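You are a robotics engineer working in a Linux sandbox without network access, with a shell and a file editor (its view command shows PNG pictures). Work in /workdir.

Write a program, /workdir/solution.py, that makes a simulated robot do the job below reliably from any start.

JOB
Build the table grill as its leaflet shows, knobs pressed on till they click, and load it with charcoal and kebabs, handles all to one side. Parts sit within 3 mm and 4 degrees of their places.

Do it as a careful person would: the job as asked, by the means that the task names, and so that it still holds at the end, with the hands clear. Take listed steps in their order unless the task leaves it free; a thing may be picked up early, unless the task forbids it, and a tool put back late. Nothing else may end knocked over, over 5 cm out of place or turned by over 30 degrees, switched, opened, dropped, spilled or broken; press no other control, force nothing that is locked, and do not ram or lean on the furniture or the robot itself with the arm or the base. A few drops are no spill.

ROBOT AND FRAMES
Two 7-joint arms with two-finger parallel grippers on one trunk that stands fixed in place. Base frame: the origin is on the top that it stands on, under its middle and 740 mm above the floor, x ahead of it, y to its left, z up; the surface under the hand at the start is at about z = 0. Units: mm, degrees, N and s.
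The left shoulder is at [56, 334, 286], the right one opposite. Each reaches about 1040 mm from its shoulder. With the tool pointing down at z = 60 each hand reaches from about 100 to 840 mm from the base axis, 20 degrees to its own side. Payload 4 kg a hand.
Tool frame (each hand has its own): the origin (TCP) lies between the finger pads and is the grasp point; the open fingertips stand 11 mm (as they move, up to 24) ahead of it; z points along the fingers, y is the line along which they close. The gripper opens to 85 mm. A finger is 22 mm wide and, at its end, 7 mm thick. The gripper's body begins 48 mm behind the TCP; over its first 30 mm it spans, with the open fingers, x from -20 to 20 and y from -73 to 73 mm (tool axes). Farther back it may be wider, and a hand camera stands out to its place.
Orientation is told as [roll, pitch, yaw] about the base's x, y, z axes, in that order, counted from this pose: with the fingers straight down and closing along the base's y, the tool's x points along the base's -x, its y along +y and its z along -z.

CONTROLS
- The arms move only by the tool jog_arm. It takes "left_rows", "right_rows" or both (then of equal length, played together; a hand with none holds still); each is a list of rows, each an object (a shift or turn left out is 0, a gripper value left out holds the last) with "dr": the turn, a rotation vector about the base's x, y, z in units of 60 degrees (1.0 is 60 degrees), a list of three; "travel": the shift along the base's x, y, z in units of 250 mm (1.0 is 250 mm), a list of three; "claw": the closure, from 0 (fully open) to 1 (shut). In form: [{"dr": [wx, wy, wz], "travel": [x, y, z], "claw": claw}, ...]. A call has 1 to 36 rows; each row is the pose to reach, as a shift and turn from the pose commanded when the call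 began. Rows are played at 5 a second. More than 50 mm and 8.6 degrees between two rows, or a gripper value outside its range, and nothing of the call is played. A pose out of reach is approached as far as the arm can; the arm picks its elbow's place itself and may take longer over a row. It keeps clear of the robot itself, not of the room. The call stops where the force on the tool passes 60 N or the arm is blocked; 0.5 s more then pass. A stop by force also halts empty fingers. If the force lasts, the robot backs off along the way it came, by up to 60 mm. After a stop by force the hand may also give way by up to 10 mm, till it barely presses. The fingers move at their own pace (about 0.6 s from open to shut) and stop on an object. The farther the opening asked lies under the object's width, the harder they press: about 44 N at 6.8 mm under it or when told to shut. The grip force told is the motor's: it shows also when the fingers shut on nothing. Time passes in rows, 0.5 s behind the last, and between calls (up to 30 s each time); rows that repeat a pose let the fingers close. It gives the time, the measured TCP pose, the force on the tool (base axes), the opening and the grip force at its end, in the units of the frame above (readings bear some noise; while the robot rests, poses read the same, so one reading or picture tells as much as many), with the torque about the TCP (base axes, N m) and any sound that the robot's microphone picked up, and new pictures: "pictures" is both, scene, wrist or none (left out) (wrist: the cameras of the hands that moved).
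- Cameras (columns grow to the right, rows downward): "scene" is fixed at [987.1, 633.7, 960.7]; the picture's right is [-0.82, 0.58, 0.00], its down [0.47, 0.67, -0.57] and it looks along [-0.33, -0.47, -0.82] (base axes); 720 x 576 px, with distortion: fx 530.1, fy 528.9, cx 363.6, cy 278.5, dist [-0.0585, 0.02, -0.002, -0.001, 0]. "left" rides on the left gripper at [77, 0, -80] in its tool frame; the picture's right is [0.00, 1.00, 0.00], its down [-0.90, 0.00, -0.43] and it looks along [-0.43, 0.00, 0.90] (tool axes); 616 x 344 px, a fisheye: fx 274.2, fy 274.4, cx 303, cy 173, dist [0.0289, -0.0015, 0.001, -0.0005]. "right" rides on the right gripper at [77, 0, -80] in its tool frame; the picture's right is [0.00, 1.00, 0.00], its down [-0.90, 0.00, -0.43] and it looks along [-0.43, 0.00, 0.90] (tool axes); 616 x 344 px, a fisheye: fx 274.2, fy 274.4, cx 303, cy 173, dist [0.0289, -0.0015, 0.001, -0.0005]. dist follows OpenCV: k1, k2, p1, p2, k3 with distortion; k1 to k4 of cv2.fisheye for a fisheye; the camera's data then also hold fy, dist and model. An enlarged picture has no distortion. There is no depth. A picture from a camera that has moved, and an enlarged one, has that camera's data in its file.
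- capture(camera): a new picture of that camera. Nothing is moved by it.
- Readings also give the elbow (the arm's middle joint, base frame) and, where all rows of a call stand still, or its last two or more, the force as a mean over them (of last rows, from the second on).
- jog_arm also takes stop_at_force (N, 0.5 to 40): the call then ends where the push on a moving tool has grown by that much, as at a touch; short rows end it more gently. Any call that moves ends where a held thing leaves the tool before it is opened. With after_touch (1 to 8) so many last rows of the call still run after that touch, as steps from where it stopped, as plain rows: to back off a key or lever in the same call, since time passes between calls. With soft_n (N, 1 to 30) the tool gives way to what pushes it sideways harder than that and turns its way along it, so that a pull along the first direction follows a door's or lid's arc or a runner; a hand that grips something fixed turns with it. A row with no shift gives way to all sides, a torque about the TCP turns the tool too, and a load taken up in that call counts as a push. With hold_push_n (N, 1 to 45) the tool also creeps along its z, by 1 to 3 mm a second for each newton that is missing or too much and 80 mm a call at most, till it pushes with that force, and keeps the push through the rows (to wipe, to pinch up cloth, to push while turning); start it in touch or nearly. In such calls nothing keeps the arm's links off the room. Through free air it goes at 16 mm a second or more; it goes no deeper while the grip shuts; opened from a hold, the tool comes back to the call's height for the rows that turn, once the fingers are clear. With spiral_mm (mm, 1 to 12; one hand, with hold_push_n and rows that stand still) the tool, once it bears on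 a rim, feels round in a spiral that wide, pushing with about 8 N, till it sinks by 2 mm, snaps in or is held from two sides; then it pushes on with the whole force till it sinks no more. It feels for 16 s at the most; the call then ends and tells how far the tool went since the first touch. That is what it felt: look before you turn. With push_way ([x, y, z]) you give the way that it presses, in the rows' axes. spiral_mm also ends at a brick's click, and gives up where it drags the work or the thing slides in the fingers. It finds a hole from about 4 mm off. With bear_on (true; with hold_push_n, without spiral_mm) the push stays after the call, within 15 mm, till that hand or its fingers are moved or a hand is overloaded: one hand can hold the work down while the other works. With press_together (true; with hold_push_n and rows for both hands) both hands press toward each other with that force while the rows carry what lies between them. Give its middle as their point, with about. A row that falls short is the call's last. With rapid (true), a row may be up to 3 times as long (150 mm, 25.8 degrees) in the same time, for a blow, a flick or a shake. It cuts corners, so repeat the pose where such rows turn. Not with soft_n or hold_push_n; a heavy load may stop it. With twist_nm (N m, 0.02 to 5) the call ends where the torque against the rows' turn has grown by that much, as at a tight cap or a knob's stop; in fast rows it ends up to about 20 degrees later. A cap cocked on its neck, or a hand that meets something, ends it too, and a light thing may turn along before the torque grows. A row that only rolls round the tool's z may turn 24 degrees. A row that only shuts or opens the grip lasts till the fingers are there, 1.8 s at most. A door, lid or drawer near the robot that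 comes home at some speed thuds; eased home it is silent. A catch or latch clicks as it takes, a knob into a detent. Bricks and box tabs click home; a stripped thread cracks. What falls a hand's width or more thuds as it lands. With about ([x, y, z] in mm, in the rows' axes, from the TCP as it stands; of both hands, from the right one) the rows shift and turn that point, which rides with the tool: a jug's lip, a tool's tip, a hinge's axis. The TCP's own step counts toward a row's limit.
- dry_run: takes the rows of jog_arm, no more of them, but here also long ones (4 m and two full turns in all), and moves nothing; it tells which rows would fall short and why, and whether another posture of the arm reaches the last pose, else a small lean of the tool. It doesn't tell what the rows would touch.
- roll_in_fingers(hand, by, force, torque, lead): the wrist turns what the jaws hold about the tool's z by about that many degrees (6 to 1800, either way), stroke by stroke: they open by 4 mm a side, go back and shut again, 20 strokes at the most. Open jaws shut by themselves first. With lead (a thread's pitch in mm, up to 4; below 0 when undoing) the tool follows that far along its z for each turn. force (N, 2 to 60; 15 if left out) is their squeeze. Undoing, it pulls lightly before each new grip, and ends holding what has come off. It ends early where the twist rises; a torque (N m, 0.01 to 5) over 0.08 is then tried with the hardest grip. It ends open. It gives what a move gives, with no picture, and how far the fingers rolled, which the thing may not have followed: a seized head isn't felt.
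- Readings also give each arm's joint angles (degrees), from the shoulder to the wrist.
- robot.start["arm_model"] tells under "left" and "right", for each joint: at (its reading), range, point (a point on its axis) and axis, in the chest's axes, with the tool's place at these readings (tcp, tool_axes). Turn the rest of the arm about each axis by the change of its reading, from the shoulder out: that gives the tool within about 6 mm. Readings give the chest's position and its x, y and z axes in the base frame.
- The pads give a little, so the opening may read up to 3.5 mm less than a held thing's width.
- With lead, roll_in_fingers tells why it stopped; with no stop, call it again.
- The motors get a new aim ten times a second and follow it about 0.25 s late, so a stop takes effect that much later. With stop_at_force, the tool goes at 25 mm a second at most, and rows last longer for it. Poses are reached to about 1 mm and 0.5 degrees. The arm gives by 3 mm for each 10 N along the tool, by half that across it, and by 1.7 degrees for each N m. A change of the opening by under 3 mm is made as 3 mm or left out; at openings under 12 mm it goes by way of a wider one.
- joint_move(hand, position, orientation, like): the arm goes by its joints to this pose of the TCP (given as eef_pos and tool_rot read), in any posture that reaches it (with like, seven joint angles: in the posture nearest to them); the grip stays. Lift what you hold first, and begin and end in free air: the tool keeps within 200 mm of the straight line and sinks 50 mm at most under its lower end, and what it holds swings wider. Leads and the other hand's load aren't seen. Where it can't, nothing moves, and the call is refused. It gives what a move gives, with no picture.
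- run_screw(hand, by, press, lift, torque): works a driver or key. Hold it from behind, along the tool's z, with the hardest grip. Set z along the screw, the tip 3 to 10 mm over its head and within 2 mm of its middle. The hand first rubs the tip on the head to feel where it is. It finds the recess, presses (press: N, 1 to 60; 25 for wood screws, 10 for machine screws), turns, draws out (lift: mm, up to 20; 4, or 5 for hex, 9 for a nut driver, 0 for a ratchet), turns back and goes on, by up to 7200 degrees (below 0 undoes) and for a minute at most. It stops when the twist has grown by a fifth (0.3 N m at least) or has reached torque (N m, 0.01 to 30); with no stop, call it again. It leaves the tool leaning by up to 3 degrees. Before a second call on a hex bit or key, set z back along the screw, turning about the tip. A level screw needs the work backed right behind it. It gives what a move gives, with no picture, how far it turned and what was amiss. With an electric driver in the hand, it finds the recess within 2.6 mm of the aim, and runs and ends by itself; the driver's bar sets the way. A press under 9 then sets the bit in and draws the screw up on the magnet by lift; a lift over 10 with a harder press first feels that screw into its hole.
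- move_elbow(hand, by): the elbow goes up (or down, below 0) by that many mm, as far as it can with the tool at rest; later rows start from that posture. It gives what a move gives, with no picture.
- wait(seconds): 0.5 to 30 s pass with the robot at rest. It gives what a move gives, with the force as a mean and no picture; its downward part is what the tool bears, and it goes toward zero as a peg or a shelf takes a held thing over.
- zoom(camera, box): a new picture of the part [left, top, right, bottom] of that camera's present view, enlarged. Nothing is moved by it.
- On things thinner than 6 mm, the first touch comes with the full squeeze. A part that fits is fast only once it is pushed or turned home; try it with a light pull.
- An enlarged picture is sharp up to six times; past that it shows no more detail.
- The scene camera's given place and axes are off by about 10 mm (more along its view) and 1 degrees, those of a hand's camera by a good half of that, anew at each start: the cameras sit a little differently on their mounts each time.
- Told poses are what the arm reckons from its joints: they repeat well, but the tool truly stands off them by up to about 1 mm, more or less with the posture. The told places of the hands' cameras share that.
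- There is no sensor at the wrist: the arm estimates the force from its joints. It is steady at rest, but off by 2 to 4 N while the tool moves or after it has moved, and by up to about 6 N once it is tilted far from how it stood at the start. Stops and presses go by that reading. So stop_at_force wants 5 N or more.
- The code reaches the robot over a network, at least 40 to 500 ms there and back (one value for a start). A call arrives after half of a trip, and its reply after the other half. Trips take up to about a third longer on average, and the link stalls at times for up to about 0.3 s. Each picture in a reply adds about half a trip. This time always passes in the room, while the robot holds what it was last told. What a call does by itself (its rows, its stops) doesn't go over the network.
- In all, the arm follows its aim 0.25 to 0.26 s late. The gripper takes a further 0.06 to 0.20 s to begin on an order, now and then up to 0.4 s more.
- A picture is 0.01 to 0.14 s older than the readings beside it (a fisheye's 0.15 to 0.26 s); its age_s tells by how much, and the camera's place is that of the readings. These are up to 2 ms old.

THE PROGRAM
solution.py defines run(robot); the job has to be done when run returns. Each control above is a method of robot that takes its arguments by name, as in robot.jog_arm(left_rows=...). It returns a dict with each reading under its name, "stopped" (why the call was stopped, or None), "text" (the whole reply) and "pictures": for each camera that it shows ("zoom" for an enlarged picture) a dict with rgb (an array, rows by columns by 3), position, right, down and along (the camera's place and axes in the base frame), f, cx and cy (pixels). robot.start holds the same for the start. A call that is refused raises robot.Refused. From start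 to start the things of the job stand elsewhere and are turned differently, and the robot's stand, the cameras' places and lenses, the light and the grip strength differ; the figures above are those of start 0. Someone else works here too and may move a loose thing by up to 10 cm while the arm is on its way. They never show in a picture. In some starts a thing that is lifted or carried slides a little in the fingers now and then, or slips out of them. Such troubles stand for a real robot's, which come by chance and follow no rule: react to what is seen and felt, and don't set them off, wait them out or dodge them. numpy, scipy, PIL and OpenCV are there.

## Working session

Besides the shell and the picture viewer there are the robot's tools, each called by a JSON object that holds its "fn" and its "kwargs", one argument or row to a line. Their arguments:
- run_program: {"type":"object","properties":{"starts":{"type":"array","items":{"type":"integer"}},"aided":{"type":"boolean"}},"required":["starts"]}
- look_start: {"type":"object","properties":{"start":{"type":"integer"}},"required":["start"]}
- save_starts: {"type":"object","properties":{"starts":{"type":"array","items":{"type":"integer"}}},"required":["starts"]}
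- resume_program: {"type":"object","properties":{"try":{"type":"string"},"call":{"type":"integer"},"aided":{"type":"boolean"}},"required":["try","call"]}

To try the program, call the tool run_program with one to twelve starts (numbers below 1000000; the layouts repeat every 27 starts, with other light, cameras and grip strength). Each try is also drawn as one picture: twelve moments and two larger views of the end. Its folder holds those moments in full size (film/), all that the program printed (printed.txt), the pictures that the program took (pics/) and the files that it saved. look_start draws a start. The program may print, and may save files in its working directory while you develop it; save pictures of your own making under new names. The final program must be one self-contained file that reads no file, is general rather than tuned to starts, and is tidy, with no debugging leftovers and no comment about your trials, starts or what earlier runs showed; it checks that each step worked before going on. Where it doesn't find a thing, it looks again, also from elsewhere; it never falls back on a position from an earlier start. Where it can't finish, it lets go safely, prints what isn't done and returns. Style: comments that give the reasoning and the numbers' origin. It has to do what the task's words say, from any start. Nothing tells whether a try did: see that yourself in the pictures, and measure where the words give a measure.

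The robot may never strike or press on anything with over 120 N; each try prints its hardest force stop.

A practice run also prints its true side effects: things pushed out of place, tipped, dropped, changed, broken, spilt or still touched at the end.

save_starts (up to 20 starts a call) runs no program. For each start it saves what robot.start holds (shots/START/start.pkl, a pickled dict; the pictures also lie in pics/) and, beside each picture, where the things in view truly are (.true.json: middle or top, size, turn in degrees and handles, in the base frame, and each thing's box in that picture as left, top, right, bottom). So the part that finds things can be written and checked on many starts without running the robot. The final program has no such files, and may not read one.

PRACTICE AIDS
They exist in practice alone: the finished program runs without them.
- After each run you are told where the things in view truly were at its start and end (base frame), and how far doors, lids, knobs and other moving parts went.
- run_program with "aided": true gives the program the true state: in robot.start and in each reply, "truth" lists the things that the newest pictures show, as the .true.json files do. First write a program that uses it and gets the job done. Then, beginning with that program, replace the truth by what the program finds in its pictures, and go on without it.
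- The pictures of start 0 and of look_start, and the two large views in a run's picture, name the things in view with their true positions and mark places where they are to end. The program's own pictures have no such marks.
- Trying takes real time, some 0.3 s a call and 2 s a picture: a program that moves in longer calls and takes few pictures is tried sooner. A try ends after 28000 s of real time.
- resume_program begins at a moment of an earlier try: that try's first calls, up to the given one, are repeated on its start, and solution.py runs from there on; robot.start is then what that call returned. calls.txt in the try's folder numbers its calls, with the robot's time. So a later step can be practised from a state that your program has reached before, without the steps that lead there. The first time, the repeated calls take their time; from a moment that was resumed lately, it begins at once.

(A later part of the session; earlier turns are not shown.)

```bash
cd /workdir; cat src/j_job.py
```

```text
# ----------------------------------------------------------------------------
# The job.
# ----------------------------------------------------------------------------
PATIENCE = 10  # moves and troubles in a row that may pass with no further part seated


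class Job:
    def __init__(self, robot):
        self.robot, self.bench = robot, Bench(robot)
        self.survey = Survey(self.bench)
        self.seats, self.steps = dict(SEATS), list(SEATS)  # the steps that are left
        self.in_work = None  # the part that was last reached for
        self.setbacks, self.failed = 0, []  # since the last progress, and the tool's poses at troubles

    def free_seats(self, kind):
        return [s for s in self.seats[kind] if not any(p.seat is s for p in self.bench.parts)]

    # --- measuring ---
    def close_pictures(self, hand, part, place):
        """The hand's picture of a part and the grill round its place, and the scene camera's."""
        frame = self.bench.frame
        margin = 45 if part.kind == "briquette" else 25  # so that the nearest walls show
        x, y, z = part.corners(place).T
        near = box((x.min() - margin, x.max() + margin), (y.min() - margin, y.max() + margin), (z.min(), POST_TOP))
        return [self.bench.picture(hand, np.r_[part.corners(), apply(frame.pose, near)]),
                self.bench.picture(None, np.r_[part.corners(), frame.corners()])]

    def measure(self, pictures, part, shift, angle, pivot):
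        """Fit a part and the frame together, as they stand in the first of some pictures.

        The part may be off by shift and angle about the pose pivot. False if it isn't there."""
        bench, frame = self.bench, self.bench.frame
        # Seen from above, the walls hide most of the frame, and their tops stand in for it.
        marks = [(frame, frame.shape)] + [(p, p.shape.above(60)) for p in bench.parts if p.seat is not None
                                          and "wall" in p.kind and part.kind in ("briquette", "kebab")]
        within = inverse(pivot) @ part.pose
        for spread in (1.0, 0.3):
            unknowns = Unknowns()
            frame_move = unknowns.add(np.array([2, 2, 0.6]) * spread, np.array([0.1, 0.1, 0.5]) * spread)
            part_move = unknowns.add(np.array(shift) * spread, np.array(angle) * spread)
            sights = []
            for picture in pictures:
                error = unknowns.add(0 if picture is pictures[0] else 1.5, 0)
                sights.append(seen_by(picture, part.shape, lambda x: pivot @ part_move(x) @ within,
                                      bench.screens(part), error))
                sights += [seen_by(picture, shape, lambda x, T=inverse(frame.pose) @ mark.pose:
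                                   frame.pose @ frame_move(x) @ T, bench.screens(mark), error) for mark, shape in marks]
            fit = Fit(sights, unknowns.sigma, 3000)
            of_part = sights[::len(marks) + 1]
            if fit.support_of([s for s in sights if s not in of_part]) < 0.5:
                raise Trouble("the frame isn't where it was")
            if fit.support_of(of_part) < 0.5:
                return False
            bench.move_frame(frame.pose @ frame_move(fit.x))
            pivot = pivot @ part_move(fit.x)
            part.pose = pivot @ within
        return True

    def sits_in(self, part, place):
        """The job allows 3 mm and 4 degrees. Some of that is left for the measuring, unless
        seating the part anew hasn't helped. Its height is measured less well, and only tells
        whether it rests on something else."""
        share = 0.77 if self.setbacks < 4 else 0.95
        shift = (part.pose - place)[:3, 3]
        return np.hypot(*shift[:2]) < 3 * share and abs(shift[2]) < 3 and apart(part.pose, place)[1] < 4 * share

    def check(self, pictures, part):
        """Measure a part on the grill, and note the seat that it sits in. False if it isn't seen."""
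        part.seat = None
        if not self.measure(pictures, part, (1.5, 1.5, 1), (1.5, 1, 2), part.pose):
            return False
        for seat, turned in itertools.product(self.free_seats(part.kind), turns(part.kind)):
            if self.sits_in(part, self.bench.frame.pose @ seat @ turned):
                part.seat = seat
        return True

    def review(self, kind):
        """Check all parts of a kind that are on the grill, from three sides. For a knob
        only its click counts."""
        parts = [p for p in self.bench.all(kind) if self.bench.on_grill(p) and kind != "knob"]
        if parts:
            pictures, _ = self.bench.look_closely(parts, self.bench.frame)
            for part in parts:
                if not self.check(pictures, part):
                    self.in_work = part
                    raise Trouble(f"a {kind} isn't in its place")

    # --- picking ---
    def locate(self, hand, part):
        """Fit a part that lies before the hand. Returns how far its corners were off."""
        before, found = part.corners(), copy.copy(part)
        fit = fit_lying(found, [self.bench.picture(hand, before)], self.bench.screens(part), 4)
        if fit.count < 8:
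            return 0.0  # hidden from here; the grip will tell
        if fit.support < 0.6 or fit.support_across() < 0.35:
            raise Trouble(f"a {part.kind} isn't where it was")
        part.pose = found.pose
        return np.linalg.norm(part.corners() - before, axis=1).max()

    def pick(self, hand, grip, part):
        opening = self.bench.opening(grip, part)
        self.bench.go(hand, backed(part.pose @ grip.tool, HOVER), opening)
        # A part that is far off may have been caught on the move, and is looked at again.
        if not any(self.locate(hand, part) < 6 for _ in range(3)):
            raise Trouble(f"a {part.kind} doesn't lie still")
        at = part.pose @ grip.tool
        if not hand.play([backed(at, HOVER - 10), at, at], stop_at_force=TOUCH):
            raise Trouble(f"the fingers met something over a {part.kind}")
        if self.locate(hand, part) > 5:
            raise Trouble(f"a {part.kind} has moved from between the fingers")
        hand.set_gap(grip.shut)
        if not hand.grips(grip.width):
            hand.set_gap(opening)
            raise Trouble(f"the fingers missed a {part.kind}")
        part.home, part.grip = part.pose, grip
        hand.load, hand.hold = part, inverse(grip.tool)

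    # --- placing ---
    def lower(self, hand, T):
        """Feel down to a pose with a part. Returns how far above it the hand came to rest."""
        hand.feel_down(raised(T, -1))
        if not hand.grips(hand.load.grip.width):
            raise Trouble(f"a {hand.load.kind} has slipped out of the fingers")
        return hand.pose[2, 3] - T[2, 3]

    def let_go(self, hand, rise):
        grip, hand.load = hand.load.grip, None
        hand.set_gap(grip.parting)
        if not hand.travel([backed(hand.pose, rise)]):
            raise Trouble("the hand didn't come free")

    def set_down(self, hand, place):
        part, at = hand.load, place @ inverse(hand.hold)
        self.bench.go(hand, raised(at, HOVER))
        self.lower(hand, at)
        self.let_go(hand, HOVER)
        part.pose = place

    def lower_onto_seat(self, hand, place, rise, aside):
        """Aim a held part at its place, or a little aside of it, and lower it. False if it stops short."""
        bench, part = self.bench, hand.load
        bench.go(hand, raised(bench.frame.pose @ place @ inverse(hand.hold), rise))
        # The pads fix a part across them; along them it can slide and swivel.
        pictures = self.close_pictures(hand, part, place)
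        if not any(self.measure(pictures, part, (3 * k, 0.4, 3 * k), (1.0, 4 * k, 0.7), hand.pose) for k in (1, 3)):
            raise Trouble(f"a {part.kind} is no longer in the fingers as it was")
        hand.hold = inverse(hand.pose) @ part.pose
        at = bench.frame.pose @ place @ inverse(hand.hold)
        at = shifted(at, aside[0] * np.cross(at[:3, 1], -UP) + aside[1] * at[:3, 1])
        hand.travel([raised(at, rise - 5)])
        # On the plate, the lowest thing to catch on is a rail, 3 mm high. A knob rests that high
        # on its catch, and coal and skewers are caught by 8 mm or more. A part that is stopped
        # by a mouth's edge often slips in with that stop, so it is lowered twice.
        return any(self.lower(hand, at) < (6 if part.kind in ("knob", "briquette", "kebab") else 2.8) for _ in range(2))

    def press_home(self, hand, knob):
        """Press a knob till it clicks, with the shut fingertips; in the grip it would slide."""
        hand.set_gap(0)
        tips = apply(hand.pose, np.vstack(pads(0)))
        lowest = tips[tips[:, 2] < tips[:, 2].min() + 1].mean(0)
        at = shifted(hand.pose, apply(knob.pose, (0, 0, knob.shape.corners[:, 2].max())) - lowest)
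        hand.travel([raised(at, 8)])
        hand.play([raised(at, -6)], stop_at_force=TOUCH)
        for push in (35, 45):  # a push fit takes up to 45 N
            if "snap" not in hand.heard:
                hand.play([hand.aim] * 8, hold_push_n=push, push_way=[0, 0, -1])
        hand.travel([raised(hand.pose, HOVER)])
        if "snap" not in hand.heard:
            raise Trouble("a knob doesn't click")

    def seat(self, hand, seat, place):
        bench, part, hand.heard = self.bench, hand.load, ""
        # The aim is least sure along the tool's x, which the hand's camera sees foreshortened.
        if not any(self.lower_onto_seat(hand, place, clear_of_grill(part.kind, seat), aside)
                   for aside in ((0, 0), (1.1, 0), (-1.1, 0), (0, 0), (0, 1), (0, -1))):
            raise Trouble(f"a {part.kind} doesn't go into its place")
        self.let_go(hand, 30 if part.kind == "knob" else HOVER)
        part.pose = bench.frame.pose @ place
        if part.kind == "knob":
            self.press_home(hand, part)
            part.seat = seat
        elif not self.check(self.close_pictures(hand, part, place), part) or part.seat is None:
            self.review(part.kind)

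    # --- the steps ---
    def choose_handle_side(self, planner, kebabs):
        """The handles may point to either side; take the one that the arms manage better."""
        self.seats["kebab"] = min(([seat @ pose(yaw=yaw) for seat in SEATS["kebab"]] for yaw in (0, 180)),
                                  key=lambda seats: sum(m.cost if m else 20 for m in planner.direct(kebabs, seats)))

    def move_one(self, kind):
        """Bring a loose part of a kind to a seat, or nearer to that."""
        bench, planner = self.bench, Planner(self.bench, kind, self.failed)
        loose = [p for p in bench.all(kind) if p.seat is None]
        if not loose:
            raise Trouble(f"a {kind} isn't to be seen")
        if kind == "kebab" and len(self.free_seats(kind)) == len(NOTCHES):
            self.choose_handle_side(planner, loose)
        # A part that lies astray on the grill would be in the others' way, so it comes first.
        loose, seats = [p for p in loose if bench.on_grill(p)][:1] or loose, self.free_seats(kind)
        # The hardest seat gets the first choice of parts.
        direct = max(filter(None, planner.direct(loose, seats)), key=lambda m: m.cost, default=None)
        move = direct or planner.by_way_of_table(loose, seats[0])
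        if move is None:
            raise Trouble(f"no hand can bring a {kind} to its place")
        part = self.in_work = move.pick.item
        part.pose, place = part.pose @ move.pick.turned, move.place.item @ move.place.turned
        try:
            self.pick(move.hand, move.grip, part)
            if direct:
                self.seat(move.hand, move.place.item, place)
            else:
                self.set_down(move.hand, place)
        except Trouble:
            self.failed.append(move.hand.pose)
            raise

    def free_hands(self):
        """Put back what is still held, and lift the hands over all that may have fallen."""
        for hand in self.bench.hands:
            part = hand.load
            if part and hand.grips(part.grip.width):
                self.set_down(hand, part.home)
            elif part:
                hand.load, part.pose = None, part.home
            hand.travel([hand.drawn_in(raised(hand.aim, max(0, 190 - hand.aim[2, 3])))])

    def recover(self):
        kind = self.steps[0]
        self.free_hands()
        self.survey.look_again(self.in_work, kind, self.free_seats(kind))
        self.in_work = None
        if any(p.seat is None and self.bench.on_grill(p) for p in self.bench.all(kind)):
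            self.review(kind)

    def advance(self):
        kind = self.steps[0]
        if self.free_seats(kind):
            self.move_one(kind)
        else:
            self.review(kind)
            if not self.free_seats(kind):
                self.steps.pop(0)

    def work(self):
        progress, lost = 0, False
        while self.steps and self.setbacks < PATIENCE:
            self.setbacks += 1
            try:
                if not self.survey.done:
                    self.survey.first_look()
                elif lost:
                    self.recover()
                lost = False
                self.advance()
            except (Trouble, self.robot.Refused) as trouble:
                print("Trouble:", str(trouble).split(";")[0])
                lost = True
            reached = sum(p.seat is not None for p in self.bench.parts) + len(SEATS) - len(self.steps)
            if reached > progress:
                progress, self.setbacks, self.failed = reached, 0, []

    def withdraw(self):
        """End with the hands empty and clear. A part that can't be put back is lowered where it is."""
        for _ in range(3):
            try:
                self.free_hands()
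                return self.bench.park(*self.bench.hands)
            except (Trouble, self.robot.Refused):
                for hand in filter(lambda h: h.load, self.bench.hands):
                    hand.feel_down(raised(hand.pose, -hand.load.corners()[:, 2].min()))
                    hand.set_gap(hand.load.grip.parting)


def run(robot):
    job = Job(robot)
    try:
        job.work()
    finally:
        job.withdraw()
        print("Not done: " + ", ".join(f"{len(job.free_seats(kind))} x {kind}" for kind in job.steps)
              if job.steps else "The grill is built and loaded.")
```

```bash
cd /workdir; cat src/h_survey.py src/g_bench.py
```

```text
# ----------------------------------------------------------------------------
# Looking the table over.
# ----------------------------------------------------------------------------
# The big and tall parts come first, as they hide the others.
COUNTS = {"long wall": 2, "short wall": 2, "grate": 1, "pan": 1, "kebab": 4, "briquette": 5, "knob": 4}
LIES_AT = {"long wall": 10.0, "short wall": 10.0, "kebab": 4.0}  # on the rack's board and the tray
# A part that fell may lie higher: on a low thing, or if it is small, in or on the grill.
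LIFTS = {"kebab": (0, 20, 50, 95), "briquette": (0, 20, 45, 70), "knob": (0, 20, 45, 109)}
# How far such a part may be tilted and turned about its own axes, where it shows.
ASKEW = {"kebab": (0, 6, 4), "briquette": (12, 10, 8), "knob": (14, 14, 0)}
# Each hand looks down on its half of the table from four spots, turning its camera as it goes.
VIEW_SPOTS = {"left": [(470, 400), (720, 400), (720, 150), (470, 150)],
              "right": [(470, -260), (720, -260), (720, -50), (470, -50)]}


def fit_part(part, pictures, screens, shift, angle, own_axes=False):
    """Move a part to where it fits the pictures. It may be off by a shift and by an angle
    about its middle, both in the room's axes or in its own."""
    pivot = part.pose @ pose(*part.shape.middle) if own_axes else pose(*part.middle)
    unknowns, within = Unknowns(), inverse(pivot) @ part.pose
    move = unknowns.add(shift, angle)
    fit = Fit([seen_by(p, part.shape, lambda x: pivot @ move(x) @ within, screens) for p in pictures], unknowns.sigma)
    part.pose = pivot @ move(fit.x) @ within
    return fit


def fit_lying(part, pictures, screens, shift):
    """The same for a part that can only have slid and turned on what it lies on."""
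    height, spins = part.pose[2, 3], part.kind == "knob" and tilt_of(part.pose) < 20  # no turn of that shows
    angle = 0 if spins else np.degrees(shift / LOOKS[part.kind].half[0])
    fit = fit_part(part, best_pictures(pictures, part, screens), screens, (shift, shift, 0.7), (0, 0, angle))
    part.pose[2, 3] = height  # it was free only to take up the camera's error
    return fit


def best_pictures(pictures, part, screens):
    """The four pictures that show most of a part, and largest."""
    def worth(picture):
        distance = np.linalg.norm(picture.pose[:3, 3] - part.middle)
        return in_view(picture, part.samples(), screens).mean() ** 2 * picture.focal[0] / distance

    return sorted(pictures, key=worth)[-4:]


def ways_to_lie(part):
    """The poses that look alike from afar. A knob may stand on either end or lie on its side."""
    if part.kind == "knob":
        spins = [turn(), turn(y=180)] + [pose(yaw=yaw) @ turn(y=90) for yaw in range(0, 360, 30)]
        return [pose(*part.middle) @ spin @ pose(*-part.shape.middle) for spin in spins]
    return [part.pose]


class Survey:
    def __init__(self, bench):
        self.bench, self.rounds, self.done = bench, 0, False

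    def look_round(self):
        """Pictures of the whole table; each round takes them from other sides."""
        bench, pictures = self.bench, []
        self.rounds += 1
        for hand, sense in zip(bench.hands, (1, -1)):
            for k, spot in enumerate(VIEW_SPOTS[hand.side], self.rounds - 1):
                aside = 30 * np.sin(np.array([2.4, 1.3]) * (self.rounds - 1))
                bench.view(hand, np.array([*spot + aside, 20.0]), 180 + sense * (-110, -40, 40, 110)[k % 4], 260)
                pictures.append(bench.picture(hand))
        return pictures

    def scene_picture(self):
        self.bench.park(*self.bench.hands)
        return self.bench.picture(None, box(*REACHED_AREA.T, (0, 260)))

    def suggest(self, kind, count, pictures, others, lift=0):
        """Rated places for parts of a kind, as they usually lie, that don't overlap the others."""
        look, screens = LOOKS[kind], self.bench.screens()
        view = TopView(pictures, screens, REACHED_AREA, look.height + lift, look.tone)
        for x, y, yaw, score in view.best_places(look, 3 * count + 5):
            for way in (0, 180) if kind == "kebab" else (0,):
                part = Part(kind, pose(x, y, LIES_AT.get(kind, 0) + lift, yaw + way))
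                if score > 0.25 and not any(map(part.overlaps, others)):
                    yield np.sqrt(score) * fit_lying(part, pictures, screens, 3).support, part

    def find(self, kind, count, pictures, least=0.45):
        """Add up to count parts of a kind that lie free and as usual."""
        bench = self.bench
        for rating, part in sorted(self.suggest(kind, count, pictures, bench.parts), key=lambda r: -r[0]):
            if rating > least and len(bench.all(kind)) < count and not any(map(part.overlaps, bench.parts)):
                bench.parts.append(part)

    def find_leaflet(self, overviews, pictures):
        """The leaflet faces away from the robot, somewhere on the table's near half. The scene
        camera proposes its place; its printed lines can mislead one camera, but not all."""
        screens, rated = self.bench.screens(), []
        for x, y in itertools.product((310, 390), range(-200, 401, 60)):
            leaflet = Part("leaflet", pose(x, y))
            fit_part(leaflet, overviews, screens, (35, 30, 0), (0, 0, 8))
            if all(apart(leaflet.pose, other.pose)[0] > 10 for _, other in rated):
                rated.append((fit_part(leaflet, overviews + pictures, screens, (8, 8, 0), (0, 0, 1.5)), leaflet))
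        fit, leaflet = max(rated, key=lambda r: r[0].support * r[0].count)
        if fit.support < 0.4:
            raise Trouble("the leaflet isn't to be seen")
        self.bench.parts.append(leaflet)

    def calibrate(self):
        """Calibrate all cameras on the frame. Returns the wide pictures taken on the way."""
        bench, frame, wide, places = self.bench, self.bench.frame, [], {}
        for hand in bench.hands[::-1]:
            close = []
            for roll in (55, 140, 220, 305)[::1 if hand.roll < 180 else -1]:
                bench.view(hand, apply(frame.pose, (0, 0, 40)), roll, 240)
                close.append(bench.picture(hand, frame.corners()))
                wide.append(bench.picture(hand))
            of_pads = bench.picture(hand, apply(hand.pose, OPEN_PADS.corners))
            frame.pose, fit = calibrate_hand(hand.camera, of_pads, close, frame.pose)
            if min(s.hits.mean() for s in fit.sights) < 0.65:
                raise Trouble(f"the {hand.side} camera doesn't see the frame alike from all sides")
            places[hand] = frame.pose[:3, 3]
        # Each arm is a mm or two off. They are made to agree on the frame, with the table at z = 0.
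        frame.pose = pose(*np.mean([*places.values()], 0) * LEVEL, yaw_of(frame.pose))
        for hand, place in places.items():
            hand.correct_by(frame.pose[:3, 3] - place)
        bench.park(*bench.hands)
        fit = calibrate_scene(bench.scene, [bench.picture(), bench.picture(None, frame.corners())], frame.pose)
        if fit.support < 0.5:
            raise Trouble("the scene camera doesn't see the frame where the hands do")
        return wide

    def first_look(self):
        bench = self.bench
        bench.parts = []
        for hand in bench.hands:
            hand.unwind_shoulder()
        pictures = self.look_round()
        for hand in bench.hands:
            align_with_pads(hand.camera, [p for p in pictures if p.camera is hand.camera])
        self.find("frame", 1, pictures, least=0.3)  # the cameras' angles aren't calibrated yet
        if not bench.parts:
            raise Trouble("the frame isn't to be seen")
        pictures += self.calibrate() + [self.scene_picture()]
        self.find_leaflet([bench.scene.lens, bench.picture()], pictures)
        for kind, count in COUNTS.items():
            self.find(kind, count, pictures)
            self.search(kind, pictures)
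        # The rack and the tray lie centred under their parts.
        for holder, parts in (("rack", bench.all("long wall") + bench.all("short wall")), ("tray", bench.all("kebab"))):
            if parts:
                middle = np.mean([p.middle for p in parts], 0) * LEVEL
                bench.holders.append(Part(holder, pose(*middle, yaw_of(parts[0].pose))))
        feet = np.vstack([p.corners() for p in bench.parts + bench.holders if p.kind != "leaflet"]) * LEVEL
        bench.table = Solids.of([np.r_[feet - 500 * UP, feet + 500 * UP]])
        self.done = True

    # --- after a trouble ---
    def find_frame_again(self, pictures):
        """Look for the frame where it was, and then ever farther from there."""
        bench, before = self.bench, self.bench.frame.pose
        for shift in sorted(itertools.product((0, -45, 45, -90, 90), repeat=2), key=np.linalg.norm):
            bench.move_frame(shifted(before, (*shift, 0)))
            for spread in (1.0, 0.2):
                fit = self.fit_frame(best_pictures(pictures, bench.frame, Solids()), 18 * spread, 9 * spread)
            if fit.support > 0.6:
                # Wide pictures are good to 4 mm only, so they can't better what was known.
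                if np.abs(bench.frame.corners() - bench.frame.corners(before)).max() < 4:
                    bench.move_frame(before)
                else:
                    self.fit_frame(bench.look_closely([bench.frame])[0], 3, 1)
                return
        bench.move_frame(before)
        raise Trouble("the frame isn't to be seen")

    def fit_frame(self, pictures, shift, angle):
        bench = self.bench
        frame = copy.copy(bench.frame)
        seated = Solids.of(p.corners() for p in bench.parts if p.seat is not None)
        fit = fit_part(frame, pictures, seated, (shift, shift, 0), (0, 0, angle))
        bench.move_frame(frame.pose)
        return fit

    def is_there(self, part, pictures):
        screens, trial = self.bench.screens(part), copy.copy(part)
        if part.kind == "leaflet":
            return fit_part(trial, pictures, screens, (4, 4, 0), (0, 0, 1)).support > 0.4
        fit = fit_lying(trial, pictures, screens, 2)
        return fit.support > 0.55 and fit.support_across() > 0.35 and self.has_its_tone(trial, pictures, screens)

    @staticmethod
    def has_its_tone(part, pictures, screens):
        inner = (part.samples() + part.middle) / 2
        tone, views = tone_at(inner, LOOKS[part.kind].tone, pictures, screens)
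        return tone @ views > 0.3 * views.sum()

    def inspect(self, part):
        """Find how a part lies, whichever way that is. False if it isn't there."""
        screens, results = self.bench.screens(), []
        close, wide = self.bench.look_closely([part])
        for T in ways_to_lie(part):
            trial, angle = Part(part.kind, T), np.array(ASKEW.get(part.kind, (8, 5, 3)))
            for pictures, shift, spread in ((wide, 6, 1.0), (close, 2.5, 0.5), (close, 1, 0.2)):
                fit = fit_part(trial, pictures, screens, shift, angle * spread, own_axes=True)
            results.append((fit, trial.pose))
        fit, part.pose = max(results, key=lambda r: r[0].merit())
        return fit.support > 0.65 and self.has_its_tone(part, wide, screens)

    def search(self, kind, pictures, seats=()):
        """Look for the missing parts of a kind, also in free seats, and inspect the likeliest places."""
        bench, screens, doubts = self.bench, self.bench.screens(), 0
        missing = COUNTS[kind] - len(bench.all(kind))
        if not missing:
            return
        rated = [r for lift in LIFTS.get(kind, (0, 15))
                 for r in self.suggest(kind, missing, pictures, bench.all(kind), lift)]
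        for part in (Part(kind, bench.frame.pose @ seat) for seat in seats):
            rated.append((0.8 * fit_lying(part, pictures, screens, 2).support, part))
        for rating, part in sorted(rated, key=lambda r: -r[0]):
            if rating < 0.2 or doubts == 3 or len(bench.all(kind)) == COUNTS[kind]:
                break
            if self.has_room(part) and self.has_its_tone(part, pictures, screens):
                if self.inspect(part) and self.has_room(part):
                    bench.parts.append(part)
                else:
                    doubts += 1

    def has_room(self, part):
        """Whether a part's middle lies outside all that is known, and is no known part's middle."""
        return (self.bench.screens().distance(part.middle[None])[0] > 0
                and all(np.linalg.norm(p.middle - part.middle) > 15 for p in self.bench.all(part.kind)))

    def look_again(self, suspect, kind, seats):
        """Forget the suspect part and all that isn't where it was, and search for what is
        missing. A part of the kind may be in one of the seats."""
        bench = self.bench
        pictures = self.look_round() + [self.scene_picture()]
        bench.parts = [p for p in bench.parts if p is not suspect or p.seat is not None]
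        self.find_frame_again(pictures)
        bench.parts = [p for p in bench.parts if p is bench.frame or p.seat is not None or self.is_there(p, pictures)]
        if not bench.all("leaflet"):
            self.find_leaflet([bench.picture()], pictures)
        for other in COUNTS:
            self.search(other, pictures, seats if other == kind else ())


# ----------------------------------------------------------------------------
# What the robot knows of the table, and how it moves over it.
# ----------------------------------------------------------------------------
ROOM_WALL = Solids.of([box((-200, 1200), (-700, -425), (0, 1200))])  # along the table's right edge
PARKED = {"left": tool_at((390, 440, 350), 90), "right": tool_at((390, -270, 350), -90)}
LEVEL = np.array([1.0, 1.0, 0.0])


class Trouble(Exception):
    """Something isn't as expected, and the table has to be looked over again."""


class Part:
    def __init__(self, kind, T):
        self.kind, self.shape, self.pose = kind, SHAPES[kind], T
        self.seat = None  # once it sits on the frame
        self.home, self.grip = None, None  # where and how it was last taken up

    @property
    def middle(self):
        return apply(self.pose, self.shape.middle)

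    def corners(self, T=None):
        return apply(self.pose if T is None else T, self.shape.box)

    def samples(self):
        """Some forty points of its edges."""
        return apply(self.pose, self.shape.points[::1 + len(self.shape.points) // 40])

    def overlaps(self, other):
        """Whether the middle of one lies in the other's box."""
        return any(Solids.of([a.corners()]).distance(b.middle[None])[0] < 8 for a, b in ((self, other), (other, self)))


class Room:
    """The obstacles for one hand."""

    def __init__(self, hand, parts, solids):
        self.hand = hand
        self.solids = sum((p.shape.bulk.at(p.pose) for p in parts), solids)
        self.corners = np.vstack([apply(p.pose, p.shape.bulk_corners) for p in parts] + [np.zeros((1, 3))])

    def clearance(self, T, gap):
        """How far the gripper and its arm stay from things; negative if they would meet the table."""
        body = gripper(round(gap))
        local = np.r_[body.points, CAMERA_HOUSING.points]
        points = apply(T, local)
        if np.any(points[:, 2] < np.where(local[:, 2] < -20, 10, 1.5)):  # only the fingers may come near it
            return -1.0
        axes = np.vstack([np.linspace(a, b, 8) for a, b in self.hand.links(T)[1:]])
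        return min(self.solids.distance(points, 25).min(),
                   body.distance(apply(inverse(T), self.corners), 25).min(),
                   self.solids.distance(axes, 80).min() - Hand.LINK_RADIUS)

    def clearance_of(self, shape, T):
        """How far a part at the pose T stays from things."""
        return min(self.solids.distance(apply(T, shape.points[::3]), 30).min(),
                   shape.bulk.distance(apply(inverse(T), self.corners), 30).min())

    def risk(self, poses, gap):
        """How closely a path shaves things. The arm cuts corners by some 10 mm, and a load sags."""
        risk, load = 0.0, self.hand.load
        for T in poses:
            risk += max(0, 18 - self.clearance(T, gap)) ** 2
            if load:
                T = T @ self.hand.hold
                risk += max(0, 25 - min(self.clearance_of(load.shape, T), load.corners(T)[:, 2].min())) ** 2
        return risk


class Bench:
    def __init__(self, robot):
        self.hands = [Hand(robot, "left"), Hand(robot, "right")]
        self.scene = Camera(robot, "scene")
        self.scene.lens.robot = self.robot_solids()
        self.parts = []
        self.holders = []  # the rack and the tray, which matter only as obstacles
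        self.table = Solids()  # the space over what is surely table top

    def robot_solids(self):
        return self.hands[0].solids() + self.hands[1].solids()

    def all(self, kind):
        return [p for p in self.parts if p.kind == kind]

    @property
    def frame(self):
        return self.all("frame")[0]

    def on_grill(self, part):
        x, y, z = apply(inverse(self.frame.pose), part.middle)
        return abs(x) < PIN_X + 10 and abs(y) < PIN_Y + 10 and z > PLATE_TOP

    def opening(self, grip, part):
        """How wide to open for a part; on the grill there is little room."""
        return grip.parting if self.on_grill(part) else grip.opening

    def move_frame(self, T):
        """What sits on the frame goes with it."""
        change = T @ inverse(self.frame.pose)
        for part in self.parts:
            if part.kind == "frame" or part.seat is not None:
                part.pose = change @ part.pose

    def screens(self, *but):
        return sum((p.shape.at(p.pose) for p in self.parts if p not in but), Solids())

    def other(self, hand):
        return self.hands[hand is self.hands[0]]

    def room(self, hand, *but, berth=55, wall=ROOM_WALL):
        """The elbows' places are known only roughly, so the other arm gets a wide berth."""
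        other = self.other(hand)
        parts = [p for p in self.parts if p not in but and p is not hand.load]
        return Room(hand, parts + self.holders, other.solids(PARKED[other.side]).grown(berth) + wall)

    # --- moving ---
    def route(self, hand, end, gap):
        """Straight up, across no lower than the height that clears everything, and straight down."""
        room, start = self.room(hand, berth=15, wall=Solids()), hand.aim  # no height would clear the room's wall
        best = None
        for height in min(start[2, 3], end[2, 3]) + np.arange(0, 420, 20):
            over_start, over_end = (raised(T, max(height - T[2, 3], 0)) for T in (start, end))
            up, down = hand.drawn_in(over_start), hand.drawn_in(over_end)
            across = [up, *hand.sweep(up, down)]
            if best and max(hand.posture(T)[1] for T in across) > hand.BEND + 3:
                break
            midway = [a @ twist(difference(a, b) / 2) for a, b in zip(across, across[1:])]
            risk = room.risk(across + midway, max(gap, hand.gap))
            if best is None or risk < best[0] - 10:
                rise = [hand.drawn_in(T) for T in straight(start, over_start)]
                sink = [hand.drawn_in(T) for T in straight(over_end, end)]
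                # The arm follows late and so cuts corners, unless their poses are repeated.
                best = risk, rise, [*across, down, *sink[:-1], end]
            if risk < 10:
                break
        return best[1:]

    def go(self, hand, end, gap=None):
        """Take a hand to a pose through free air, after parking the other one."""
        self.park(self.other(hand))
        self.drive(hand, end, gap)

    def park(self, *hands):
        for hand in hands:
            if apart(hand.pose, PARKED[hand.side])[0] > 20:
                self.drive(hand, PARKED[hand.side], None)

    def drive(self, hand, end, gap):
        def travel(poses):
            if not hand.travel(poses, gap):
                if "upper arm" in hand.stopped:
                    hand.raise_elbow()
                raise Trouble(f"the {hand.side} arm was {hand.stopped}")

        rise, onward = self.route(hand, end, hand.gap if gap is None else gap)
        if hand.elbow_fault(hand.angles, rise + onward) > 25:
            travel(rise)
            hand.swing_elbow(onward)
            rise = []
        travel(rise + onward)

    # --- looking ---
    def picture(self, hand=None, points=None):
        """A picture by a hand's camera or the scene's, enlarged on the points if there are any."""
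        if hand:
            picture = hand.camera.take(hand.pose @ MOUNT, points)
            hand.refine(picture)
        else:
            picture = self.scene.take(self.scene.lens.told, points)
        picture.robot = self.robot_solids()
        return picture

    def view(self, hand, target, roll, distance):
        """Point a hand at a target from a distance, leaning it as far as its reach needs."""
        outward = unit((target - hand.shoulder) * LEVEL)
        for lean in range(0, 46, 5):
            T = tool_at(target, hand.bearing(target) + roll, np.cross(outward, UP) * lean) @ pose(z=-distance)
            if hand.span(T) < hand.SPAN - 20 and hand.posture(T)[1] < hand.BEND - 5:
                break
        self.go(hand, hand.drawn_in(T), FULL_GAP)

    def viewpoints(self, hand, parts, distance):
        """Three tool poses, aslant and far apart, from which little hides some parts."""
        points = np.vstack([p.samples() for p in parts])
        room, screens, options = self.room(hand), self.screens(*parts), []
        leans = [apply(pose(yaw=yaw), (lean, 0, 0)) for lean in (12, 30) for yaw in range(0, 360, 45)]
        for yaw, lean in itertools.product(range(0, 360, 45), leans):
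            T = tool_at(points.mean(0), yaw, lean) @ pose(z=-distance)
            if hand.strain(T) < 0.7 and room.clearance(T, FULL_GAP) > 20:
                eye = (T @ MOUNT)[:3, 3]
                options.append((T, unit(eye - points.mean(0)), 1 - screens.hide(points, eye).mean()))
        poses, sides = [], [UP]
        for _ in range(min(3, len(options))):
            T, side, _ = max(options, key=lambda o: o[2] ** 2 * np.linalg.norm(o[1] - sides, axis=1).min())
            poses.append(T)
            sides.append(side)
        return sorted(poses, key=lambda T: hand.posture(T)[2], reverse=hand.roll > 180)

    def look_closely(self, parts, *also):
        """Enlarged pictures of some parts from three sides, and the wide ones from there."""
        window = np.vstack([p.corners() for p in (*parts, *also)])
        hand = min(self.hands, key=lambda h: np.linalg.norm(h.shoulder - window.mean(0)))
        close, wide = [], []
        for T in self.viewpoints(hand, parts, 120 + np.ptp(window, 0).max() / 2):
            self.go(hand, T, FULL_GAP)
            close.append(self.picture(hand, bounding_box(np.r_[window - 15, window + 15])))
            wide.append(self.picture(hand))
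        return close, wide
```

```bash
cd /workdir; cat src/c_models.py src/d_hand.py
```

```text
# ----------------------------------------------------------------------------
# The parts, as measured in enlarged pictures. A part's frame has its origin
# under its middle, x along its length and z up.
# ----------------------------------------------------------------------------
def four_ways(*solids):
    return [s * [sx, sy, 1] for s in solids for sx in (-1, 1) for sy in (-1, 1)]


def rim(half_length, half_width, thick, zs):
    long = box((-half_length, half_length), (half_width - thick, half_width), zs)
    short = box((half_length - thick, half_length), (-half_width, half_width), zs)
    return [long, long * [1, -1, 1], short, short * [-1, 1, 1]]


def rounded_box(xs, ys, zs, bevel):
    spans = np.array([xs, ys, zs], float)
    return np.vstack([box(*(spans + np.outer(np.arange(3) != k, [bevel, -bevel]))) for k in range(3)])


def prism(outline, axis, ends):
    """An outline in the plane across an axis, drawn out along that axis."""
    return np.vstack([np.insert(np.array(outline, float), axis, e, 1) for e in ends])


PLATE_TOP, POST_TOP, PIN_TOP = 18.0, 109.0, 120.0
PIN_X, PIN_Y = 125.0, 65.0  # the walls' middle planes cross at the pins
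WALL_HEIGHT, NOTCH_DEPTH, NOTCHES = 90.0, 12.0, (-75.0, -25.0, 25.0, 75.0)


def frame_shape():
    parts = [box((119, 132), (59, 72), (PLATE_TOP, POST_TOP)),
             lathe([(3, POST_TOP), (3, PIN_TOP - 1), (2, PIN_TOP)], (PIN_X, PIN_Y), 20)]
    for side in (-1, 1):
        # A slot is 4.3 mm wide, with a mouth of 8.5 mm, between cheeks 8 mm long.
        cheek = np.array([(6, PLATE_TOP), (2.15, PLATE_TOP), (2.15, POST_TOP - 2),
                          (4.25, POST_TOP), (6, POST_TOP)]) * [side, 1]
        parts += [prism(cheek + [PIN_Y, 0], 0, (111, 119)), prism(cheek + [PIN_X, 0], 1, (51, 59))]
    rails = [box((-80.5, 80.5), (50.4, 53.4), (PLATE_TOP, 21)),
             box((114.2, 117.2), (-30.3, 30.3), (PLATE_TOP, 21))]
    plate = box((-137, 137), (-77, 77), (16, PLATE_TOP))
    return Shape([plate, *rails, *(r * [-1, -1, 1] for r in rails), *four_ways(*parts)])


def off_corners(points, _):
    """The corners of pan and grate are round, unlike the boxes that stand for them."""
    return (np.abs(points[:, 0]) < 105) | (np.abs(points[:, 1]) < 41)


def wall_shape(length, notches):
    """A plate 3 mm thick; a notch is 16 mm wide at its top and 6 mm at its foot."""
    half, low = length / 2, WALL_HEIGHT - NOTCH_DEPTH if notches else WALL_HEIGHT
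    outlines = [[(-half, 0), (half, 0), (half, low), (-half, low)]]
    if notches:
        lefts = [(-half, -half)] + [(n + 3, n + 8) for n in notches]
        rights = [(n - 3, n - 8) for n in notches] + [(half, half)]
        outlines += [[(a, low), (b, WALL_HEIGHT), (d, WALL_HEIGHT), (c, low)]
                     for (a, b), (c, d) in zip(lefts, rights)]
    return Shape([prism(o, 1, (-1.5, 1.5)) for o in outlines], 1.5,
                 lambda p, t: (np.abs(t[:, 1]) > 0.5) | (np.round(p @ [1, 0, 1] / 1.5) % 2 == 0))


def kebab_shape():
    """The handle is at +x; the meat is centred on the origin, the skewer 12 mm up."""
    profile = [(4, -49.5), (9.8, -44), (12.2, -37.5), (12.2, 37.5), (9.8, 44), (4, 49.5)]
    shape = Shape([rounded_box((79, 126.5), (-7, 7), (6, 18), 1.2),
                   box((-87.5, 79), (-1.5, 1.5), (11.2, 12.8)),
                   lathe(profile)[:, [2, 0, 1]] + [0, 0, 12]], 3.0)
    shape.creased[:] = False  # all is rounded or thin, so only outlines show
    return shape


def knob_shape():
    """The chamfer and the hole for the pin tell its top from its bottom."""
    hole = lathe([(3.3, 0)], sides=20)
    return Shape([lathe([(12.5, 0), (12.5, 16.15), (10.65, 18)], sides=32)],
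                 marks=[(p, q, -UP) for p, q in zip(hole, np.roll(hole, 1, 0))])


KNOB_ON_SIDE = pose(z=12.5) @ turn(y=90) @ pose(z=-9)
KNOB_ON_TOP = pose(z=18) @ turn(y=180)
HEXAGON = [(16.5 * np.cos(a), 14.3 + 16.5 * np.sin(a)) for a in np.radians(range(0, 360, 60))]
SHAPES = {
    "frame": frame_shape(),
    "pan": Shape(rim(112, 48, 1.6, (0, 20)) + [box((-112, 112), (-48, 48), (0, 1.6))], keep=off_corners),
    "grate": Shape(rim(112, 48, 3, (6, 26)) + [box((-112, 112), (-48, 48), (6, 10.5))], keep=off_corners),
    "long wall": wall_shape(235, NOTCHES),
    "short wall": wall_shape(116, ()),
    "knob": knob_shape(),
    "briquette": Shape([prism(HEXAGON, 0, (-27, 27))], 2.0),
    "kebab": kebab_shape(),
    "rack": Shape([box((-85, 85), (-83, 83), (0, 10)), box((-60, 60), (-72, 72), (10, 24))], 20.0),
    "tray": Shape(rim(115, 115, 5, (0, 10)) + [box((-115, 115), (-115, 115), (0, 3))], 20.0),
    # An A3 sheet leans at 60 degrees on a wedge. Its origin is the middle of its foot.
    "leaflet": Shape([prism([(0, 0), (-148.5, 257), (-148.5, 0)], 1, (-210, 210))], 8.0,
                     lambda p, t: p @ [257, 0, 148.5] > -100),
}

# ----------------------------------------------------------------------------
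# The gripper, in the tool's frame.
# ----------------------------------------------------------------------------
DOWN = np.diag([-1.0, 1.0, -1.0, 1.0])  # the tool at roll, pitch and yaw 0
FULL_GAP, PAD_THICK, PAD_HALF = 85.0, 6.6, 11.0
# The hand camera as drawn: at [77, 0, -80], leaning 25.5 degrees toward the fingers.
MOUNT = pose(77, 0, -80) @ turn(y=-25.5) @ turn(z=90)


def tips_ahead(gap):
    """How far the fingertips stand ahead of the TCP; they swing out as they close."""
    return np.interp(gap, (0, 17, 34, 47, 59, 72, 85), (24.2, 24.2, 23.5, 21.9, 19.6, 16.1, 11.4))


def pads(gap):
    tip, r = tips_ahead(gap), 4.9
    arc = [(PAD_HALF - r + r * np.cos(a), tip - r + r * np.sin(a)) for a in np.radians(range(0, 91, 15))]
    outline = [(s * x, z) for x, z in arc + [(PAD_HALF, tip - 37.2)] for s in (-1, 1)]
    return [prism(outline, 1, (s * gap / 2, s * (gap / 2 + PAD_THICK))) for s in (-1, 1)]


@functools.lru_cache(maxsize=None)
def gripper(gap):
    """The gripper's envelope at a whole number of mm of opening, from side views of it."""
    tip, half = tips_ahead(gap), gap / 2
    knuckle_y = np.interp(gap, (0, 25, 58, 85), (61, 64, 69, 73))
    knuckle_z = np.interp(gap, (0, 25, 58, 85), (-61, -68, -76, -85))
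    finger = [box((-8, 8), (half + PAD_THICK, half + 12), (tip - 38, tip - 6)),
              prism([(half + 2, tip - 37), (half + 18, tip - 37), (half + 31, tip - 46),
                     (knuckle_y, knuckle_z), (knuckle_y - 5, knuckle_z - 8), (42, -90), (8, -80)], 0, (-19.5, 19.5))]
    body = [box((-19, 19), (-42, 42), (-100, -48)), lathe([(40, -150), (40, -98)], sides=8),
            box((-55, -33), (-17, 17), (-119, -81)), box((35, 80), (-47, 47), (-165, -135))]
    return Shape(pads(gap) + finger + [f * [1, -1, 1] for f in finger] + body, 6.0)


# The hand camera's own housing can touch things, but never stands in its view.
CAMERA_HOUSING = Shape([box((62, 98), (-15, 15), (-115, -76))], 6.0)


# ----------------------------------------------------------------------------
# An arm with its gripper.
# ----------------------------------------------------------------------------
def lean_and_yaw(T):
    """Split a tool's orientation into a turn about the vertical and a lean after it."""
    axis = np.cross(-UP, T[:3, 2])
    lean = unit(axis) * np.degrees(np.arctan2(np.linalg.norm(axis), -T[2, 2]))
    return lean, yaw_of(turn(*-lean) @ T @ DOWN)


def tool_at(point, yaw, lean=(0, 0, 0)):
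    return shifted(turn(*lean) @ pose(yaw=yaw) @ DOWN, point)


def raised(T, by):
    return shifted(T, by * UP)


def backed(T, by):
    """A tool pose drawn back from a grip: upward, but in the plane of the pads."""
    return shifted(T, by * unit(UP - T[2, 1] * T[:3, 1]))


ROW_SHIFT, ROW_TURN = 47.0, 8.2  # a little under what one row may do
TOUCH = 9.0  # N: well over the force reading's drift, and too little to harm anything


def straight(start, end, step=ROW_SHIFT):
    """Poses along a straight line, with the shortest turn."""
    shift, spin = end[:3, 3] - start[:3, 3], rotation_vector(end @ inverse(start))
    count = int(1 + max(np.linalg.norm(shift) / step, np.linalg.norm(spin) / ROW_TURN))
    return [from_axes(turn(*spin * k)[:3, :3] @ start[:3, :3], start[:3, 3] + shift * k)
            for k in np.linspace(0, 1, count + 1)[1:]]


class Joints:
    """The arm's seven joints. Between rows it takes the least joint motion that does the
    step, so where its elbow will go can be told in advance."""

    def __init__(self, model, chest):
        self.zero, self.points = np.radians(model["at"]), chest + model["point"]
        self.axes, self.range = unit(np.array(model["axis"])), np.array(model["range"], float)
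        self.range[5, 0] = 0  # bent the other way, the wrist would have to flip over
        self.tool = from_axes(model["tool_axes"], chest + model["tcp"])

    def forward(self, angles):
        """The tool's pose, the Jacobian (in metres and radians) and the elbow."""
        T, points, axes = np.eye(4), [], []
        for point, axis, angle in zip(self.points, self.axes, angles - self.zero):
            points.append(apply(T, point))
            axes.append(T[:3, :3] @ axis)
            R = cv2.Rodrigues(axis * angle)[0]
            T = T @ from_axes(R, point - R @ point)
        T = T @ self.tool
        return T, np.c_[np.cross(axes, T[:3, 3] - points) / 1000, axes].T, points[3]

    def step(self, angles, goal):
        for _ in range(3):
            T, jacobian, _ = self.forward(angles)
            miss = np.r_[(goal - T)[:3, 3] / 1000, np.radians(rotation_vector(goal @ inverse(T)))]
            angles = angles + jacobian.T @ np.linalg.solve(jacobian @ jacobian.T + 1e-5 * np.eye(6), miss)
        return angles

    def follow(self, angles, poses):
        """At each pose of a path, the elbow's place and the least play of a joint, in degrees."""
        for T in poses:
            angles = self.step(angles, T)
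            yield self.forward(angles)[2], np.min((np.degrees(angles)[:, None] - self.range) * [1, -1])

    def swung(self, angles, by):
        """The angles with the elbow swung by that many mm to the left, and the tool at rest."""
        T, _, start = self.forward(angles)
        for _ in range(60):
            _, jacobian, elbow = self.forward(angles)
            if np.linalg.norm(elbow - start) >= abs(by):
                break
            idle = 0.05 * np.linalg.svd(jacobian)[2][-1]
            leftward = np.cross(UP, T[:3, 3] - self.points[1])
            angles = self.step(angles + idle * np.sign(by * (self.forward(angles + idle)[2] - elbow) @ leftward), T)
        return angles


class Hand:
    UPPER_ARM, FOREARM, WRIST_TO_TCP = 420.8, 314.3, 309.5  # from the arm model's joints
    SPAN = 718.0  # shoulder to wrist; the elbow is then still 25 degrees from straight
    BEND = 108.0  # the wrist's joint ends at 117
    LINK_RADIUS = 52.0
    ELBOW_LIMIT = -335.0  # the least y of an elbow: farther out, the upper arm meets the room's wall

    def __init__(self, robot, side):
        self.robot, self.side, self.camera = robot, side, Camera(robot, side)
        model, chest = robot.start["arm_model"][side], np.array(robot.start["chest position"])
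        self.shoulder = chest + [*model["point"][0][:2], model["point"][1][2]]
        self.roll_sense = -np.sign(np.dot(model["axis"][6], np.array(model["tool_axes"])[:, 2]))
        self.joints, self.bias = Joints(model, chest), np.zeros(3)
        self.load, self.hold = None, np.eye(4)  # the part in the fingers, and its pose in the tool
        self.heard, self.stopped = "", None
        self.read(robot.start)
        self.refine(self.camera.lens)
        self.aim = self.pose  # the commanded pose, from which rows count

    def read(self, reply):
        def value(name):
            return np.array(reply[f"{self.side}_{name}"], float)

        axes = Rotation.from_euler("xyz", value("tool_rot"), degrees=True).as_matrix()
        self.pose = from_axes(axes, value("eef_pos") + self.bias) @ DOWN
        self.gap, self.force, self.elbow = float(value("finger_gap")), value("force"), value("elbow")
        self.squeeze, self.angles = float(value("grasp_force")), np.radians(value("joint angles"))
        self.roll = 180 + self.roll_sense * value("joint angles")[6]
        self.heard += str(reply.get("heard", ""))
        if self.load:
            self.load.pose = self.pose @ self.hold

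    def refine(self, picture):
        """The camera's told place has finer digits than the tool's, so it refines that."""
        exact = shifted(picture.told, self.camera.offset) @ inverse(MOUNT)
        self.bias += exact[:3, 3] - self.pose[:3, 3]
        self.pose = exact

    def correct_by(self, offset):
        """Add an offset to all that this arm tells of its place."""
        self.camera.offset += offset
        self.bias += offset
        self.pose, self.aim = shifted(self.pose, offset), shifted(self.aim, offset)

    # --- posture ---
    def wrist(self, T):
        return T[:3, 3] - self.WRIST_TO_TCP * T[:3, 2]

    def span(self, T):
        return np.linalg.norm(self.wrist(T) - self.shoulder)

    def bearing(self, point):
        return np.degrees(np.arctan2(*(point - self.shoulder)[1::-1]))

    def posture(self, T):
        """The elbow, the wrist's bend and its roll for a tool pose, with the elbow up.

        The roll runs from 0 to 360; the last joint's stops lie at its ends, where
        the hand's camera faces the shoulder."""
        wrist, span = self.wrist(T), self.span(T)
        line = unit(wrist - self.shoulder)
        along = min((self.UPPER_ARM ** 2 - self.FOREARM ** 2 + span ** 2) / (2 * span), self.UPPER_ARM)
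        elbow = self.shoulder + along * line + np.sqrt(self.UPPER_ARM ** 2 - along ** 2) * unit(UP - line[2] * line)
        back = unit(elbow - wrist) @ T[:3, :3]
        return elbow, np.degrees(np.arccos(np.clip(-back[2], -1, 1))), np.degrees(np.arctan2(back[1], back[0])) % 360

    def strain(self, T):
        """0 for an easy pose, 1 at the edge of the arm's range, more beyond it."""
        _, bend, roll = self.posture(T)
        return max(0.0, 1 + (self.span(T) - self.SPAN) / 50, 1 + (bend - self.BEND) / 15,
                   1 + (15 - bend) / 15, 1 + (abs(roll - 180) - 158) / 35)

    def links(self, T, elbow=None):
        """The axes of upper arm, forearm and wrist."""
        elbow = self.posture(T)[0] if elbow is None else elbow
        joints = [self.shoulder, elbow, self.wrist(T), apply(T, (0, 0, -190))]
        return list(zip(joints, joints[1:]))

    def solids(self, T=None):
        """The arm as it stands, or as it would with its tool at T."""
        T, elbow = (self.pose, self.elbow) if T is None else (T, None)
        ball = self.LINK_RADIUS * lathe([(0.5, -1), (1.1, 0), (0.5, 1)], sides=8)
        links = Solids.of(np.r_[a + ball, b + ball] for a, b in self.links(T, elbow))
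        return links + gripper(round(self.gap)).at(T)

    def sweep(self, start, end):
        """Poses from start to end, turning the way round that keeps the last joint off
        its stops, and drawn in toward the shoulder where the arm would be too short."""
        (lean_a, yaw_a), (lean_b, yaw_b) = lean_and_yaw(start), lean_and_yaw(end)
        roll_a, roll_b = self.posture(start)[2], self.posture(end)[2]
        if abs(roll_a - 180) > 160:  # this near the stops, only the joint tells which it is at
            roll_a = self.roll + wrap(roll_a - self.roll)
        about = roll_b - roll_a + self.bearing(self.wrist(end)) - self.bearing(self.wrist(start))
        yaw_b = yaw_a + about + wrap(yaw_b - yaw_a - about)
        count = int(1 + max(1.15 * apart(start, end)[0] / ROW_SHIFT,
                            np.hypot(yaw_b - yaw_a, np.linalg.norm(lean_b - lean_a)) / ROW_TURN))
        a, b = np.r_[start[:3, 3], yaw_a, lean_a], np.r_[end[:3, 3], yaw_b, lean_b]
        return [self.drawn_in(tool_at(v[:3], v[3], v[4:])) for v in np.linspace(a, b, count + 1)[1:]]

    def drawn_in(self, T):
        out = self.wrist(T) - self.shoulder
        excess = np.linalg.norm(out[:2]) - np.sqrt(max((self.SPAN + 4) ** 2 - out[2] ** 2, 0))
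        return shifted(T, -max(excess, 0) * unit(out * [1, 1, 0]))

    # --- motion ---
    def play(self, poses, gap=None, **options):
        """Go through the poses, with the fingers set to a gap. False if a call was stopped."""
        path = [self.aim]
        for T in poses:
            path += straight(path[-1], T)
        for first in range(1, len(path), 36):
            part = path[first:first + 36]
            rows = [{"travel": ((T[:3, 3] - self.aim[:3, 3]) / 250).tolist(),
                     "dr": (rotation_vector(T @ inverse(self.aim)) / 60).tolist()} for T in part]
            if gap is not None:
                for row in rows:
                    row["claw"] = float(np.clip(1 - gap / FULL_GAP, 0, 1))
            reply = self.robot.jog_arm(**{self.side + "_rows": rows}, **options)
            self.read(reply)
            self.stopped = reply["stopped"] or ("out of reach" in reply["text"] and "out of reach")
            if self.stopped:
                self.aim = self.pose  # a stop leaves the command where the tool is
                return False
            self.aim = part[-1]
        return True

    def travel(self, poses, gap=None):
        """Go through free air. The tool lands within about 0.5 mm of the command, so a
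        part of what is left over is taken for a drift of the command's reckoning."""
        done = self.play([*poses, poses[-1]], gap)
        distance, angle = apart(self.pose, self.aim)
        share = 1.0 if distance > 2.5 or angle > 1.5 else 0.3
        self.aim = self.aim @ twist(share * difference(self.aim, self.pose))
        return done

    def set_gap(self, gap):
        self.play([self.aim] * 2, gap)

    def grips(self, width):
        """Whether the fingers press on something that wide; the pads give by up to 3.5 mm."""
        return self.squeeze > 3 and max(width - 5, 1.0) < self.gap < width + 2.5

    def feel_down(self, T):
        """Go slowly to a pose until something is met. The stop comes 0.25 s late, so the
        rows are short: the arm's give turns each mm beyond the touch into 3 N."""
        step = max(2.0, apart(self.aim, T)[0] / 33)
        return self.play([*straight(self.aim, T, step), T], stop_at_force=TOUCH)

    def elbow_fault(self, angles, poses):
        """How badly the elbow would stray on a path: far from its highest place, for which
        clearances are planned, or toward the room's wall. With a joint at its stop, the arm
        would throw its elbow about in ways that can't be told."""
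        return max(max(np.linalg.norm(elbow - self.posture(T)[0]) - 130,
                       5 * (self.ELBOW_LIMIT - elbow[1]), 20 * (4 - play), 0)
                   for (elbow, play), T in zip(self.joints.follow(angles, poses), poses))

    def swing_elbow(self, poses):
        """Swing the elbow, with the tool at rest in free air, to where it suits a path best."""
        swung = [self.joints.swung(self.angles, by) for by in (40, -40, 80, -80, 120, -120, 170, -170)]
        options = [a for a in swung if self.joints.forward(a)[2][1] > min(self.ELBOW_LIMIT - 5, self.elbow[1])]
        best = min([self.angles, *options], key=lambda angles: self.elbow_fault(angles, poses[1:]))
        if best is not self.angles:
            self.take_posture(best)

    def unwind_shoulder(self):
        """The shoulder can hold the elbow in two ways. With its second joint tipped backward, the
        first has too little play; with the elbow high, changing over hardly moves the tool."""
        if self.angles[1] < 0 and abs(self.angles[0]) > np.pi / 2:
            self.raise_elbow()
            self.take_posture(wrap(self.angles * [1, -1, 1, 1, 1, 1, 1] + [np.pi, 0, np.pi, 0, 0, 0, 0], 2 * np.pi))

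    def raise_elbow(self):
        self.read(self.robot.move_elbow(hand=self.side, by=100.0))

    def take_posture(self, angles):
        orientation = Rotation.from_matrix((self.pose @ DOWN)[:3, :3]).as_euler("xyz", degrees=True)
        try:
            self.read(self.robot.joint_move(hand=self.side, position=(self.pose[:3, 3] - self.bias).tolist(),
                                            orientation=orientation.tolist(), like=np.degrees(angles).tolist()))
            self.aim = self.pose
        except self.robot.Refused:
            self.raise_elbow()
```

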